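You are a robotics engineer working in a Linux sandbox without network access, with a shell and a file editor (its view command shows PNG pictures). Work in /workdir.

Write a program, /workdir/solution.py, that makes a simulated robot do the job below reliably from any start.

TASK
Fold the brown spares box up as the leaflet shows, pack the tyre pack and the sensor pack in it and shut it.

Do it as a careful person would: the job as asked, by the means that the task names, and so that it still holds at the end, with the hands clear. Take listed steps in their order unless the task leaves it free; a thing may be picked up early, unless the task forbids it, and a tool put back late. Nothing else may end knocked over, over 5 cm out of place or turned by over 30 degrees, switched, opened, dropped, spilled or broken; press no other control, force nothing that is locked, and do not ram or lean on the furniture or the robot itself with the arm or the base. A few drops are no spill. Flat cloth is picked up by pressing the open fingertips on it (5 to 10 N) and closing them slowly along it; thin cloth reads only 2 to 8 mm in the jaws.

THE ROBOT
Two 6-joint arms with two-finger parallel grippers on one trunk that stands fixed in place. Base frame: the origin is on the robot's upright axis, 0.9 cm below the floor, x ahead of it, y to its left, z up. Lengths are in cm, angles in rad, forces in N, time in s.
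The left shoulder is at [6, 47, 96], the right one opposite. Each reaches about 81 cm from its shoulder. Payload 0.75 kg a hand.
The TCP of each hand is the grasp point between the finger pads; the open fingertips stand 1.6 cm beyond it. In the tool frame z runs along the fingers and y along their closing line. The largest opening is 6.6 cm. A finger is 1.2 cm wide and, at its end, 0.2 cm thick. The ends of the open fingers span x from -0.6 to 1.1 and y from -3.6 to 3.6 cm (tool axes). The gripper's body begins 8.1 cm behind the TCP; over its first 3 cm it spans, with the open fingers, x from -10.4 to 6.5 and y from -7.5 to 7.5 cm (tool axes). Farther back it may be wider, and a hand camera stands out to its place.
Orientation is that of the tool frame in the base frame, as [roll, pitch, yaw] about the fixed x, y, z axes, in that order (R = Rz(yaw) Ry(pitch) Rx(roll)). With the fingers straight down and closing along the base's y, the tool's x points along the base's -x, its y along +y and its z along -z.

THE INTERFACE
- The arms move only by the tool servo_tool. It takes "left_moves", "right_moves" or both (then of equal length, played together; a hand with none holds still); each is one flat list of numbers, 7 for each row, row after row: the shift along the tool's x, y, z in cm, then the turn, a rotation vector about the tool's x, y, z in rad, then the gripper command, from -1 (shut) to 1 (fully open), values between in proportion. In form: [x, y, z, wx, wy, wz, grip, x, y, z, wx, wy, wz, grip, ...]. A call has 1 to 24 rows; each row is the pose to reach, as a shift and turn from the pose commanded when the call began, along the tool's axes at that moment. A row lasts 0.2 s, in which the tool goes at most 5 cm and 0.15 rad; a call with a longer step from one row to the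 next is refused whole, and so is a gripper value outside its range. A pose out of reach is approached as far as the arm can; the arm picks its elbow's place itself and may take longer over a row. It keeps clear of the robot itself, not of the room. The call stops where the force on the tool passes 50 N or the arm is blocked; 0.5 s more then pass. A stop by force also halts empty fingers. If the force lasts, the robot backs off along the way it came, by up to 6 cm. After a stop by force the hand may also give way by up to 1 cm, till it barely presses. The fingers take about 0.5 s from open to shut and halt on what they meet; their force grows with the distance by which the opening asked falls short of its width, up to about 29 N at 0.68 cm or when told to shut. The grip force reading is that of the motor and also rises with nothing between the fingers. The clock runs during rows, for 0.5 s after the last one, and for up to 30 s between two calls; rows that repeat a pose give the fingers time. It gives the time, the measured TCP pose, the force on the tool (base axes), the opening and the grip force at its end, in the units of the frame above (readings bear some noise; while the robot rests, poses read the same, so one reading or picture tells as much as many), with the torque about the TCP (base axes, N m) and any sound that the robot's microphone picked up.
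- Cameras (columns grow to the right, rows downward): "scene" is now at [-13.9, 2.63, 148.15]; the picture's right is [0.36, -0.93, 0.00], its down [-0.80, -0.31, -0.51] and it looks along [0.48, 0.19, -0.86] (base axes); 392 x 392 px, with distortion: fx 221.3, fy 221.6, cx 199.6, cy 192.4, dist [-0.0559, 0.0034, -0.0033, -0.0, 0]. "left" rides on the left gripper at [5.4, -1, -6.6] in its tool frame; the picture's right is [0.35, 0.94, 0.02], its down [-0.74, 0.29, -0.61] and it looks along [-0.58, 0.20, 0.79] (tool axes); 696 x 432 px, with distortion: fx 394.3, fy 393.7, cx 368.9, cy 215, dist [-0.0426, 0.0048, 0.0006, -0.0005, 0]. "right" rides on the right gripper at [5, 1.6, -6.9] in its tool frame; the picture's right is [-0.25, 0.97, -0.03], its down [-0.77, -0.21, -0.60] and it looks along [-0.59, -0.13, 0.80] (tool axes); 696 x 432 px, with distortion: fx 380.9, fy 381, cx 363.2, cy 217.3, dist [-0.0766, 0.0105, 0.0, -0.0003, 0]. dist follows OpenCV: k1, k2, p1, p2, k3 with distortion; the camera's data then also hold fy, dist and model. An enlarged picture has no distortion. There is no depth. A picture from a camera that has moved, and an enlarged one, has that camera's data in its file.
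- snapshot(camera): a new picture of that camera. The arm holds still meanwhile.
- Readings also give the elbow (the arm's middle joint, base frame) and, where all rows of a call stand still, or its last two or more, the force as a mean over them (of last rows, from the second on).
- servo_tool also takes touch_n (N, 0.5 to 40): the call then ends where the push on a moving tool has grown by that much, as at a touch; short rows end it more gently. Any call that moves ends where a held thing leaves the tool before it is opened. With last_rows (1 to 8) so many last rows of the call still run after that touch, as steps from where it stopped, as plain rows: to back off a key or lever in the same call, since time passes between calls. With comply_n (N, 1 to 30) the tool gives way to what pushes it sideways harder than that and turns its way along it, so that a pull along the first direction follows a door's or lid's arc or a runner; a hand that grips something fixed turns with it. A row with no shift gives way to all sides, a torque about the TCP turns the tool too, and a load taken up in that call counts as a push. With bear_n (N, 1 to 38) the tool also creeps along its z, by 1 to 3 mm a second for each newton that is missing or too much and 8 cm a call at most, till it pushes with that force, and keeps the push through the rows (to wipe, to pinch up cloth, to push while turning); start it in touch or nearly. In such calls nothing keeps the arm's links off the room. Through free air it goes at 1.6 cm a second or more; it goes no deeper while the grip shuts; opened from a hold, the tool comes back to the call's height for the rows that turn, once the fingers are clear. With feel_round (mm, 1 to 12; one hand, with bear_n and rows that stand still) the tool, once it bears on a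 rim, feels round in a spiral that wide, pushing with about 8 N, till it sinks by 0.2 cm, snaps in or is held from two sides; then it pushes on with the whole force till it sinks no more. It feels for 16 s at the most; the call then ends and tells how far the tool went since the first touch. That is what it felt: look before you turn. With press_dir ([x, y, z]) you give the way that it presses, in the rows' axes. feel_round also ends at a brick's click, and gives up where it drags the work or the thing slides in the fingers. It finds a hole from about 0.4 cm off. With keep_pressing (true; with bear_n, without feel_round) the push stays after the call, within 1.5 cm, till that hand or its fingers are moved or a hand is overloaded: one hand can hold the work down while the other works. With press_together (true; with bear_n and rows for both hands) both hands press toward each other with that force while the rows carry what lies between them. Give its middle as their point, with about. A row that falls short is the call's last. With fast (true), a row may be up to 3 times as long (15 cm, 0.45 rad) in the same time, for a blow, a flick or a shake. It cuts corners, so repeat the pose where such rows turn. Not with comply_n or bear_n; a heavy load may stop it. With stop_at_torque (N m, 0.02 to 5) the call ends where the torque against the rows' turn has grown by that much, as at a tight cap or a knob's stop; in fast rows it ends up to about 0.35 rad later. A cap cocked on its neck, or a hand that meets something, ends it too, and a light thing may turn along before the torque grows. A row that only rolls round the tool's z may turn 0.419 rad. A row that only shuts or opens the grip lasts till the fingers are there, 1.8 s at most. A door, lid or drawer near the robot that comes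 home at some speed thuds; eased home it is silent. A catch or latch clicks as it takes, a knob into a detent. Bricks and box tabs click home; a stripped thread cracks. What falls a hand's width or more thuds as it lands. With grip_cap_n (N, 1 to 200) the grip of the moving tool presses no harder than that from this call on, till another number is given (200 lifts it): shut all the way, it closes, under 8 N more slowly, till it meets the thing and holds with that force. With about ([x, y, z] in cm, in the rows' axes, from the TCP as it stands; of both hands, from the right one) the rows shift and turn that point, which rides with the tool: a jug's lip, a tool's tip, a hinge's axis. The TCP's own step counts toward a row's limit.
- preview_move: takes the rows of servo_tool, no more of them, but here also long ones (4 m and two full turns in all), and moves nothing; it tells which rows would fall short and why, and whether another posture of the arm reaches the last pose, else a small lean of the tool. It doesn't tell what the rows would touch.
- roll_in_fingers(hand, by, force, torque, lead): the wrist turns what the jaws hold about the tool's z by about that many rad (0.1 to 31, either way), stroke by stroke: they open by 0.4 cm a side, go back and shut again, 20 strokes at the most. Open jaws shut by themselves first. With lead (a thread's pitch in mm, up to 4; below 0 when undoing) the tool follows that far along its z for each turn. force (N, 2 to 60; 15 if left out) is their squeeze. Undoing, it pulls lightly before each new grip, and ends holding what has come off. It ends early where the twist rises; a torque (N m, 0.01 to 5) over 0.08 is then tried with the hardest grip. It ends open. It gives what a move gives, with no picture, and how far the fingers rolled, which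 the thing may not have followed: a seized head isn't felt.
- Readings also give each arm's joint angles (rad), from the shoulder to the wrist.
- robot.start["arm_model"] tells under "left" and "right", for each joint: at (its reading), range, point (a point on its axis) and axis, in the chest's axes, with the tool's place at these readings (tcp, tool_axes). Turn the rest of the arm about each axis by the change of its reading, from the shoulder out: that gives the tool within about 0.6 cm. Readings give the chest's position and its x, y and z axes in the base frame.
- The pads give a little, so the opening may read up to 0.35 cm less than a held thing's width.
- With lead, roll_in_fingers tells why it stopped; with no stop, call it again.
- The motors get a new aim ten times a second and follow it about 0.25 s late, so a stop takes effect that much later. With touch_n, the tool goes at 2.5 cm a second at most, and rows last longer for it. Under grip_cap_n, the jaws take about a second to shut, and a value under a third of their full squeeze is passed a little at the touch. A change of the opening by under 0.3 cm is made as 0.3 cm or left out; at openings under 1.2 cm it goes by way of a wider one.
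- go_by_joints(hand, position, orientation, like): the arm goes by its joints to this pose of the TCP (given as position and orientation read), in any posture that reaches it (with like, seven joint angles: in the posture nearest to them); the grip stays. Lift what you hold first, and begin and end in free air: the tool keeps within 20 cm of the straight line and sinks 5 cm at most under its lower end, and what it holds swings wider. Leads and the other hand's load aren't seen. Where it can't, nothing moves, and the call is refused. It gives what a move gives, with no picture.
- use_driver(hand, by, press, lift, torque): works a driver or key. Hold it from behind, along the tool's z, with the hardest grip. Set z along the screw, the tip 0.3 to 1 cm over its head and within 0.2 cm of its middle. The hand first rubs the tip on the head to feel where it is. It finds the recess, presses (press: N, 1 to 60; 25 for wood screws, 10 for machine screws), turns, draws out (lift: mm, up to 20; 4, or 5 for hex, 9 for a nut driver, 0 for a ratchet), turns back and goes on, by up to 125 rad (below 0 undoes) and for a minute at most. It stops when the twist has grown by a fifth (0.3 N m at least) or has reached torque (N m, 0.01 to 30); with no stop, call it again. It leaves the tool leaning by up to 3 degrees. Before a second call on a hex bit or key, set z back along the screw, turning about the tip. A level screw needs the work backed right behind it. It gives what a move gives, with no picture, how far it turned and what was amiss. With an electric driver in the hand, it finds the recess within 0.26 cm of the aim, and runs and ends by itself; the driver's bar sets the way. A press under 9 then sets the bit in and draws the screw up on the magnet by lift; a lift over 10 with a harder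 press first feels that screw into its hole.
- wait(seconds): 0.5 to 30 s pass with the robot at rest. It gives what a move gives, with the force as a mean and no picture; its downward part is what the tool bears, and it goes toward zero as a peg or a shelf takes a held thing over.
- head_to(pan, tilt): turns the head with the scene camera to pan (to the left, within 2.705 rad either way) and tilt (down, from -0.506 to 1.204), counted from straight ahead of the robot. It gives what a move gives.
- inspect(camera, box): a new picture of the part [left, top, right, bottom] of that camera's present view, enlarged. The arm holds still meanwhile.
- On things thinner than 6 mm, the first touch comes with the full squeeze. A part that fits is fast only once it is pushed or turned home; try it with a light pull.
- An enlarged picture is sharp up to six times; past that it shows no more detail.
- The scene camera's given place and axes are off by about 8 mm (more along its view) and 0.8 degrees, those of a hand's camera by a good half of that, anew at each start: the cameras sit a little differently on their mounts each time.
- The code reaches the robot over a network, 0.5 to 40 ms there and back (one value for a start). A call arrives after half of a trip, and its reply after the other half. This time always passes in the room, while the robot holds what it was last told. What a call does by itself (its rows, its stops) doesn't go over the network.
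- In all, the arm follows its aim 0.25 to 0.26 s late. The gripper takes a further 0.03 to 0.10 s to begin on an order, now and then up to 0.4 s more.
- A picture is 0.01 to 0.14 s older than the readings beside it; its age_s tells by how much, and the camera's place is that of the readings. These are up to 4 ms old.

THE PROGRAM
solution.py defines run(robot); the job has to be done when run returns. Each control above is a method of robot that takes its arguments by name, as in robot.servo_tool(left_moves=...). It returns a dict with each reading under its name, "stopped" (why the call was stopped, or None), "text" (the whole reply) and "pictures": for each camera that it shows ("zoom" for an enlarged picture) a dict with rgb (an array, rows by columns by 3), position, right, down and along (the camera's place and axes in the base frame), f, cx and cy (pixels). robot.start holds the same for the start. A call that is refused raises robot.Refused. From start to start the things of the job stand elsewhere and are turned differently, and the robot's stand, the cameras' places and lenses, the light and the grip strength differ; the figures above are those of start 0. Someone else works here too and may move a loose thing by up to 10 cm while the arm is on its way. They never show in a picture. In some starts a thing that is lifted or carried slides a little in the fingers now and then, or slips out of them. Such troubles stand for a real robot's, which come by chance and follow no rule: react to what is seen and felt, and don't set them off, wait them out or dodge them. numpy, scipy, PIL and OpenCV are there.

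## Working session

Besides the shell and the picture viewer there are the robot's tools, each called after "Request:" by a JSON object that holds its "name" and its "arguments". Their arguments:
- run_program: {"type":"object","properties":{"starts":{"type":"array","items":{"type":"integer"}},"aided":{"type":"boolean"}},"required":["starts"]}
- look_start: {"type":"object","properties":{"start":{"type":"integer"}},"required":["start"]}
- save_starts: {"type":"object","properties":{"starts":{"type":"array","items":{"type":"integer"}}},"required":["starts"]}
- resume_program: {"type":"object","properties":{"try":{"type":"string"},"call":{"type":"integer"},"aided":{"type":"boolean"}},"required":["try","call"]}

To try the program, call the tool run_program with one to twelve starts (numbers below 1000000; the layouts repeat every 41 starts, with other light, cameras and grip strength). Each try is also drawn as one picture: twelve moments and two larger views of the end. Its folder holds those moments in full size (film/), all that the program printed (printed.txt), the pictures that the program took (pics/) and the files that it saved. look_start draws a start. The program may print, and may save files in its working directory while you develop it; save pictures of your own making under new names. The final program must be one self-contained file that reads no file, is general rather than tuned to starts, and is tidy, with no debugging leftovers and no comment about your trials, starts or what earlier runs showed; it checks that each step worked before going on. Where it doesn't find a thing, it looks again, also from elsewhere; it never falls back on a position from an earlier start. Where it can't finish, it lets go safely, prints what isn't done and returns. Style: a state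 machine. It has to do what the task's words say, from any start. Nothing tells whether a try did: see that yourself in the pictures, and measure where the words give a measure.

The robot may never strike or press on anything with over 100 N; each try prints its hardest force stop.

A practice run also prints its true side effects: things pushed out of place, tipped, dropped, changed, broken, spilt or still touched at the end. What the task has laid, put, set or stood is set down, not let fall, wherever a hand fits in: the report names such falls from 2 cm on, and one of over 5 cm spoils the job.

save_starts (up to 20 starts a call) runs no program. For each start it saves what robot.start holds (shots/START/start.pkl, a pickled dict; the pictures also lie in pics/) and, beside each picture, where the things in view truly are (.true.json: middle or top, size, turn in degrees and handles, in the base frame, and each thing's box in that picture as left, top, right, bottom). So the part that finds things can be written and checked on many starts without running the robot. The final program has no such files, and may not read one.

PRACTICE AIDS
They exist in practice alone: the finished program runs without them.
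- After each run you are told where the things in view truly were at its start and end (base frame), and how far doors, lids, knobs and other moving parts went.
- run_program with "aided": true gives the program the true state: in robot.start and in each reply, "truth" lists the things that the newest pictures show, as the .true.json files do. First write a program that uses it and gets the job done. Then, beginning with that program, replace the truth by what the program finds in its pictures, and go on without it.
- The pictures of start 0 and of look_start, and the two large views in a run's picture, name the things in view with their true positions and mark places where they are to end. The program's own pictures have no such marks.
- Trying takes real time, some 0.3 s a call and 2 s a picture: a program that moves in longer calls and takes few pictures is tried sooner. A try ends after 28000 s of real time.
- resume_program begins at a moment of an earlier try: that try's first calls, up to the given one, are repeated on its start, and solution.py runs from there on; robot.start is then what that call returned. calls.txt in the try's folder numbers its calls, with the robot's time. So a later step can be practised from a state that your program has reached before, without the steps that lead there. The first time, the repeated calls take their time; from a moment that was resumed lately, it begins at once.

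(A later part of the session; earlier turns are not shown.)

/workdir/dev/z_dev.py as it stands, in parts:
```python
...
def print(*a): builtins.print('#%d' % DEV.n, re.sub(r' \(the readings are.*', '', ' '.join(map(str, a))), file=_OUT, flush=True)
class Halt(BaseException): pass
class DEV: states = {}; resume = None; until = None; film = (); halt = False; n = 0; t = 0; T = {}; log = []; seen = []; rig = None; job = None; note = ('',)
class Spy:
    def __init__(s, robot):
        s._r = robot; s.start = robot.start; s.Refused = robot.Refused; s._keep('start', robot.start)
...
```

```bash
cd /workdir && cat > /tmp/cs.py <<'E'
from PIL import Image, ImageDraw
import glob
S=[38,39,40,1026,1029,1030,1034,1037,1048,1060]
for tag in ('10','11'):
    ims=[Image.open(glob.glob(f'runs/174_start{s}/film/{tag}_*.png')[0]).convert('RGB') for s in S]
    print(ims[0].size)
    w,h=480,int(480*ims[0].size[1]/ims[0].size[0])
    o=Image.new('RGB',(4*w,3*h))
    for i,(s,im) in enumerate(zip(S,ims)):
        im=im.resize((w,h),Image.LANCZOS); ImageDraw.Draw(im).text((5,20),str(s),fill=(255,0,0)); o.paste(im,((i%4)*w,(i//4)*h))
    o.save(f'/tmp/cs_{tag}.png')
E
python3 /tmp/cs.py; ls runs/174_start38; grep -n "def \|^class " solution.py | tail -70
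```

```text
(640, 400)
(640, 400)
calls.txt
film
film.png
pics
printed.txt
solution.py
1918:class Fold:
1925:def folds_in_order():
1959:def at_each(places, points):
1964:def script_margin(script, room, places):
1980:def short_of(needed, distance):
1984:def slack_after(setbacks):
1989:def unease(margin, slack):
1993:def script_costs(scripts, room, places, slack):
1998:def best_script(scripts, room, place=BASE, slack=0.0):
2005:def sparing(box, scripts):
2013:def table_used(box, script):
2021:class Needs:
2024:    def __init__(self, fold, scripts, box):
2030:    def gaps(self, places, points):
2036:def area_for(plan):
2041:class Planner:
2044:    def __init__(self, room):
2057:    def cost(self, needs, places, slack=0.0):
2064:    def crowding(self, needs, places):
2070:    def plan(self, first, later_folds, box, setbacks, packs, clearings):
2098:    def can_slide(self, box, goal):
2105:class Clearing:
2114:    def hindrance(self, points, size=0.0):
2119:    def way_costs(self, spots):
2131:    def seats_to_carry_to(self):
2149:    def spots_to_push_to(self):
2169:class Creasing:
2176:    def learn(self, rest):
2198:class Job:
2201:    def __init__(self, robot):
2212:    def run(self):
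2224:    def count_try(self, state):
2232:    def is_rolled(self):
2236:    def flap_stands(self):
2239:    def is_folded(self, name):
2271:    def creasing_of(self, name):
2274:    def folds_left(self):
2280:    def repeats(self):
2284:    def fold_scripts(self):
2293:    def is_packed(self, name):
2301:    def packs_outside(self):
2305:    def is_in_the_way(self, pack):
2312:    def is_free(self, pack):
2322:    def survey(self):
2332:    def calibrate(self):
2340:    def look(self):
2348:    def decide(self):
2375:    def clear(self):
2386:    def shift(self):
2402:    def fold(self):
2419:    def pack(self):
2431:    def recover(self):
2435:    def give_up(self, reason):
2443:    def play(self, script):
2447:    def play_best(self, *choices, place=BASE):
2455:    def let_go(self):
2466:    def holds_pack(self):
2469:    def put_pack_back(self):
2479:    def tie_scene_to(self, blank):
2490:    def see_box(self):
2496:        def look_at(box):
2514:    def see_packs(self):
2528:    def pack_in_view(self, name, middle=-18):
2541:    def pack_near(self, name, spot, centred=False):
2553:    def check_box_unmoved(self):
2560:    def check_pack_unmoved(self):
2573:    def check_pack_held(self):
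2578:    def note_wall_worn(self):
2581:    def check_wall_held(self):
2587:def run(robot):
```

View /tmp/cs_11.png

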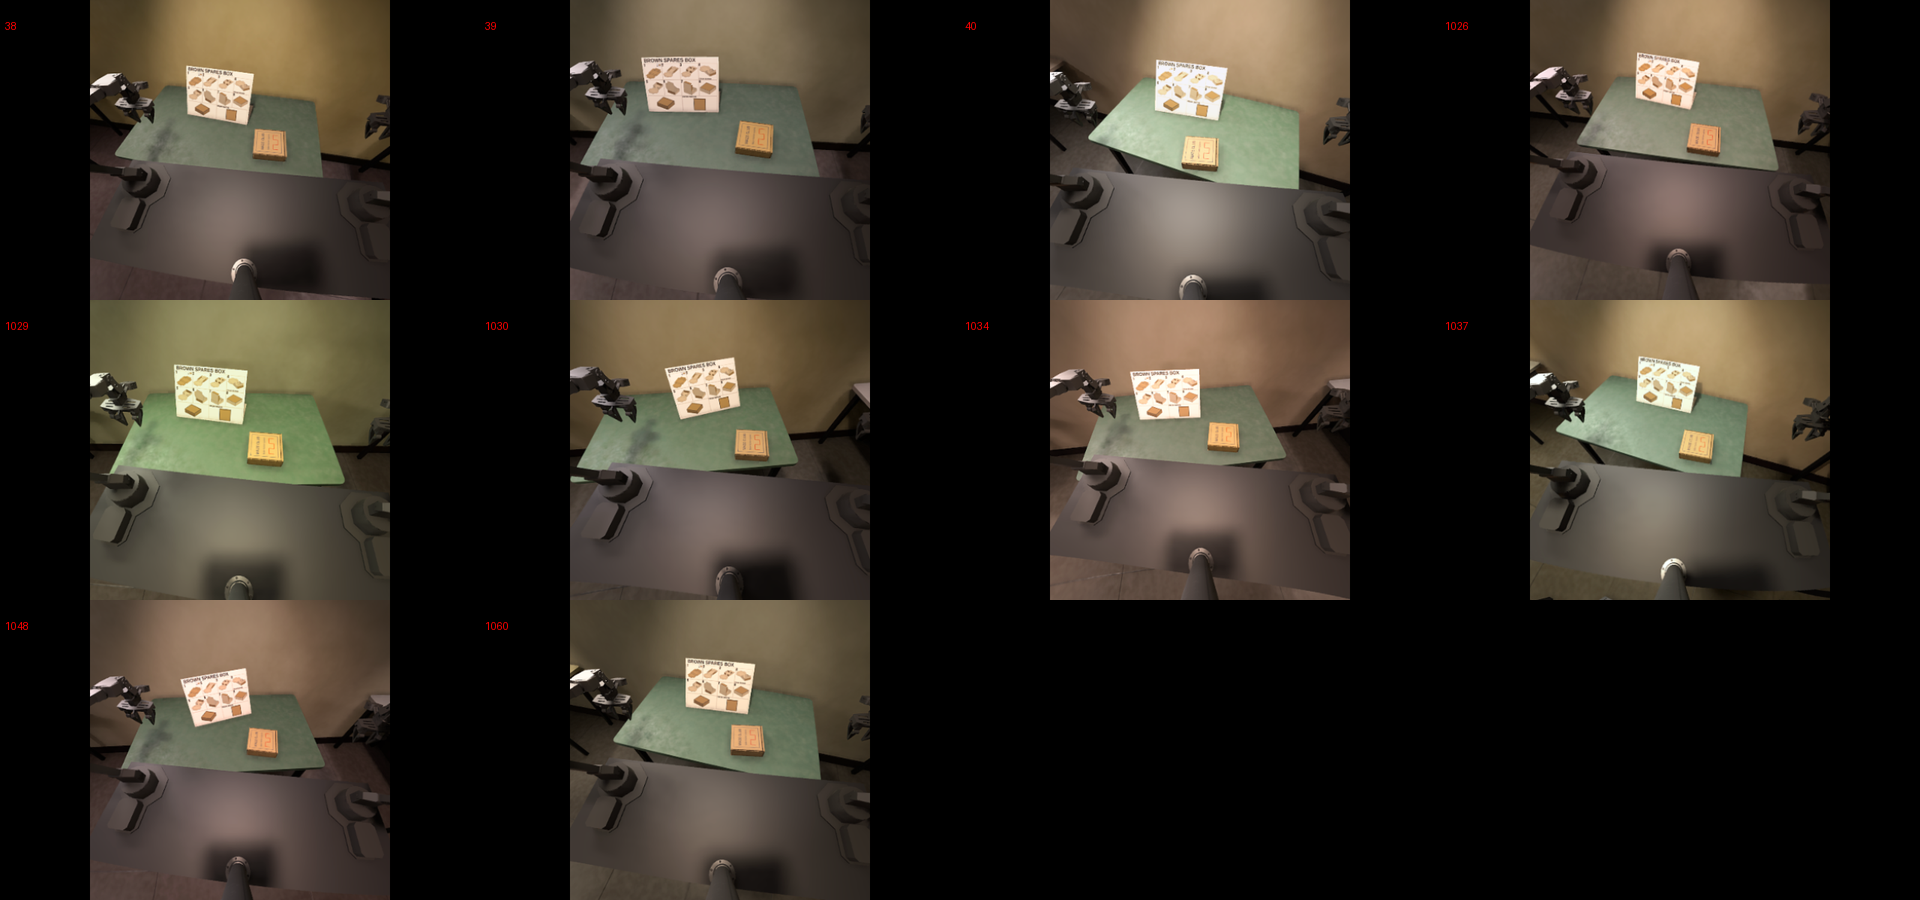

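```bash
cd /workdir && cat > /tmp/cs2.py <<'E'
from PIL import Image, ImageDraw
import glob, os
S=[38,39,40,1026,1029,1030,1034,1037,1048,1060]
for tag,pick in (('pre',lambda s,L:L[-3 if s==1030 else -2]),('end',lambda s,L:L[-2 if s==1030 else -1])):
    o=Image.new('RGB',(5*390,2*390))
    for i,s in enumerate(S):
        L=sorted(glob.glob(f'runs/174_start{s}/pics/*_zoom.png'))
        f=pick(s,L); im=Image.open(f).convert('RGB'); im.thumbnail((390,390),Image.LANCZOS)
        ImageDraw.Draw(im).text((5,5),f'{s} {os.path.basename(f)}',fill=(255,0,0)); o.paste(im,((i%5)*390,(i//5)*390))
    o.save(f'/tmp/cs_{tag}.png')
E
python3 /tmp/cs2.py; cmp solution.py runs/174_start38/solution.py && echo "solution.py is the tested one"
```

```text
solution.py is the tested one
```

View /tmp/cs_pre.png

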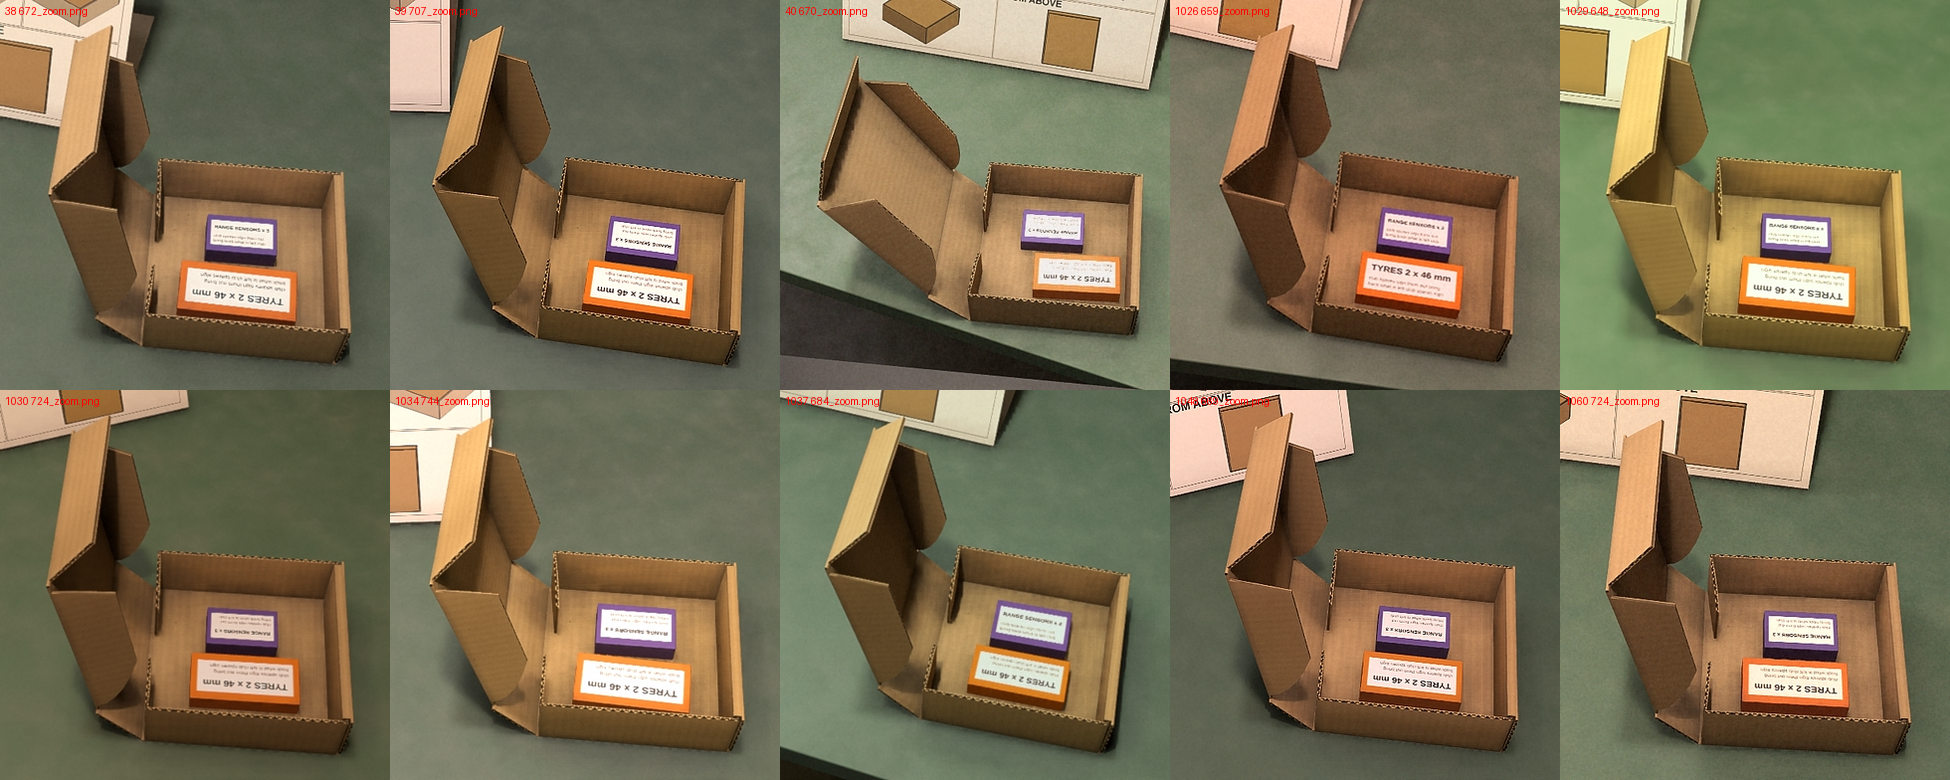

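View /tmp/cs_end.png

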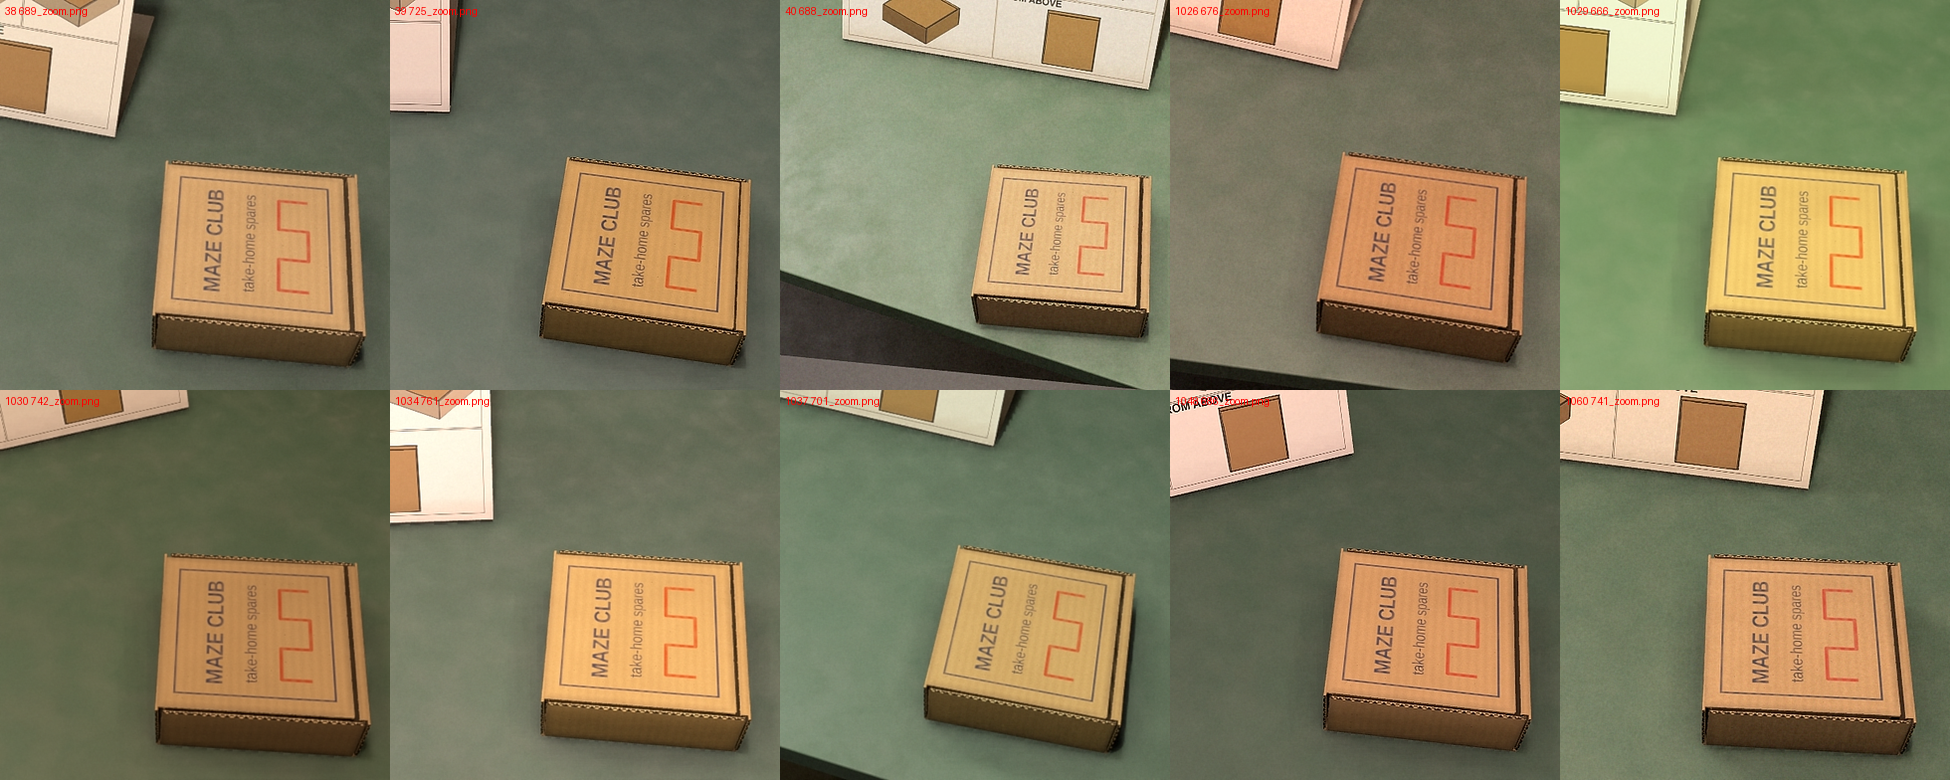

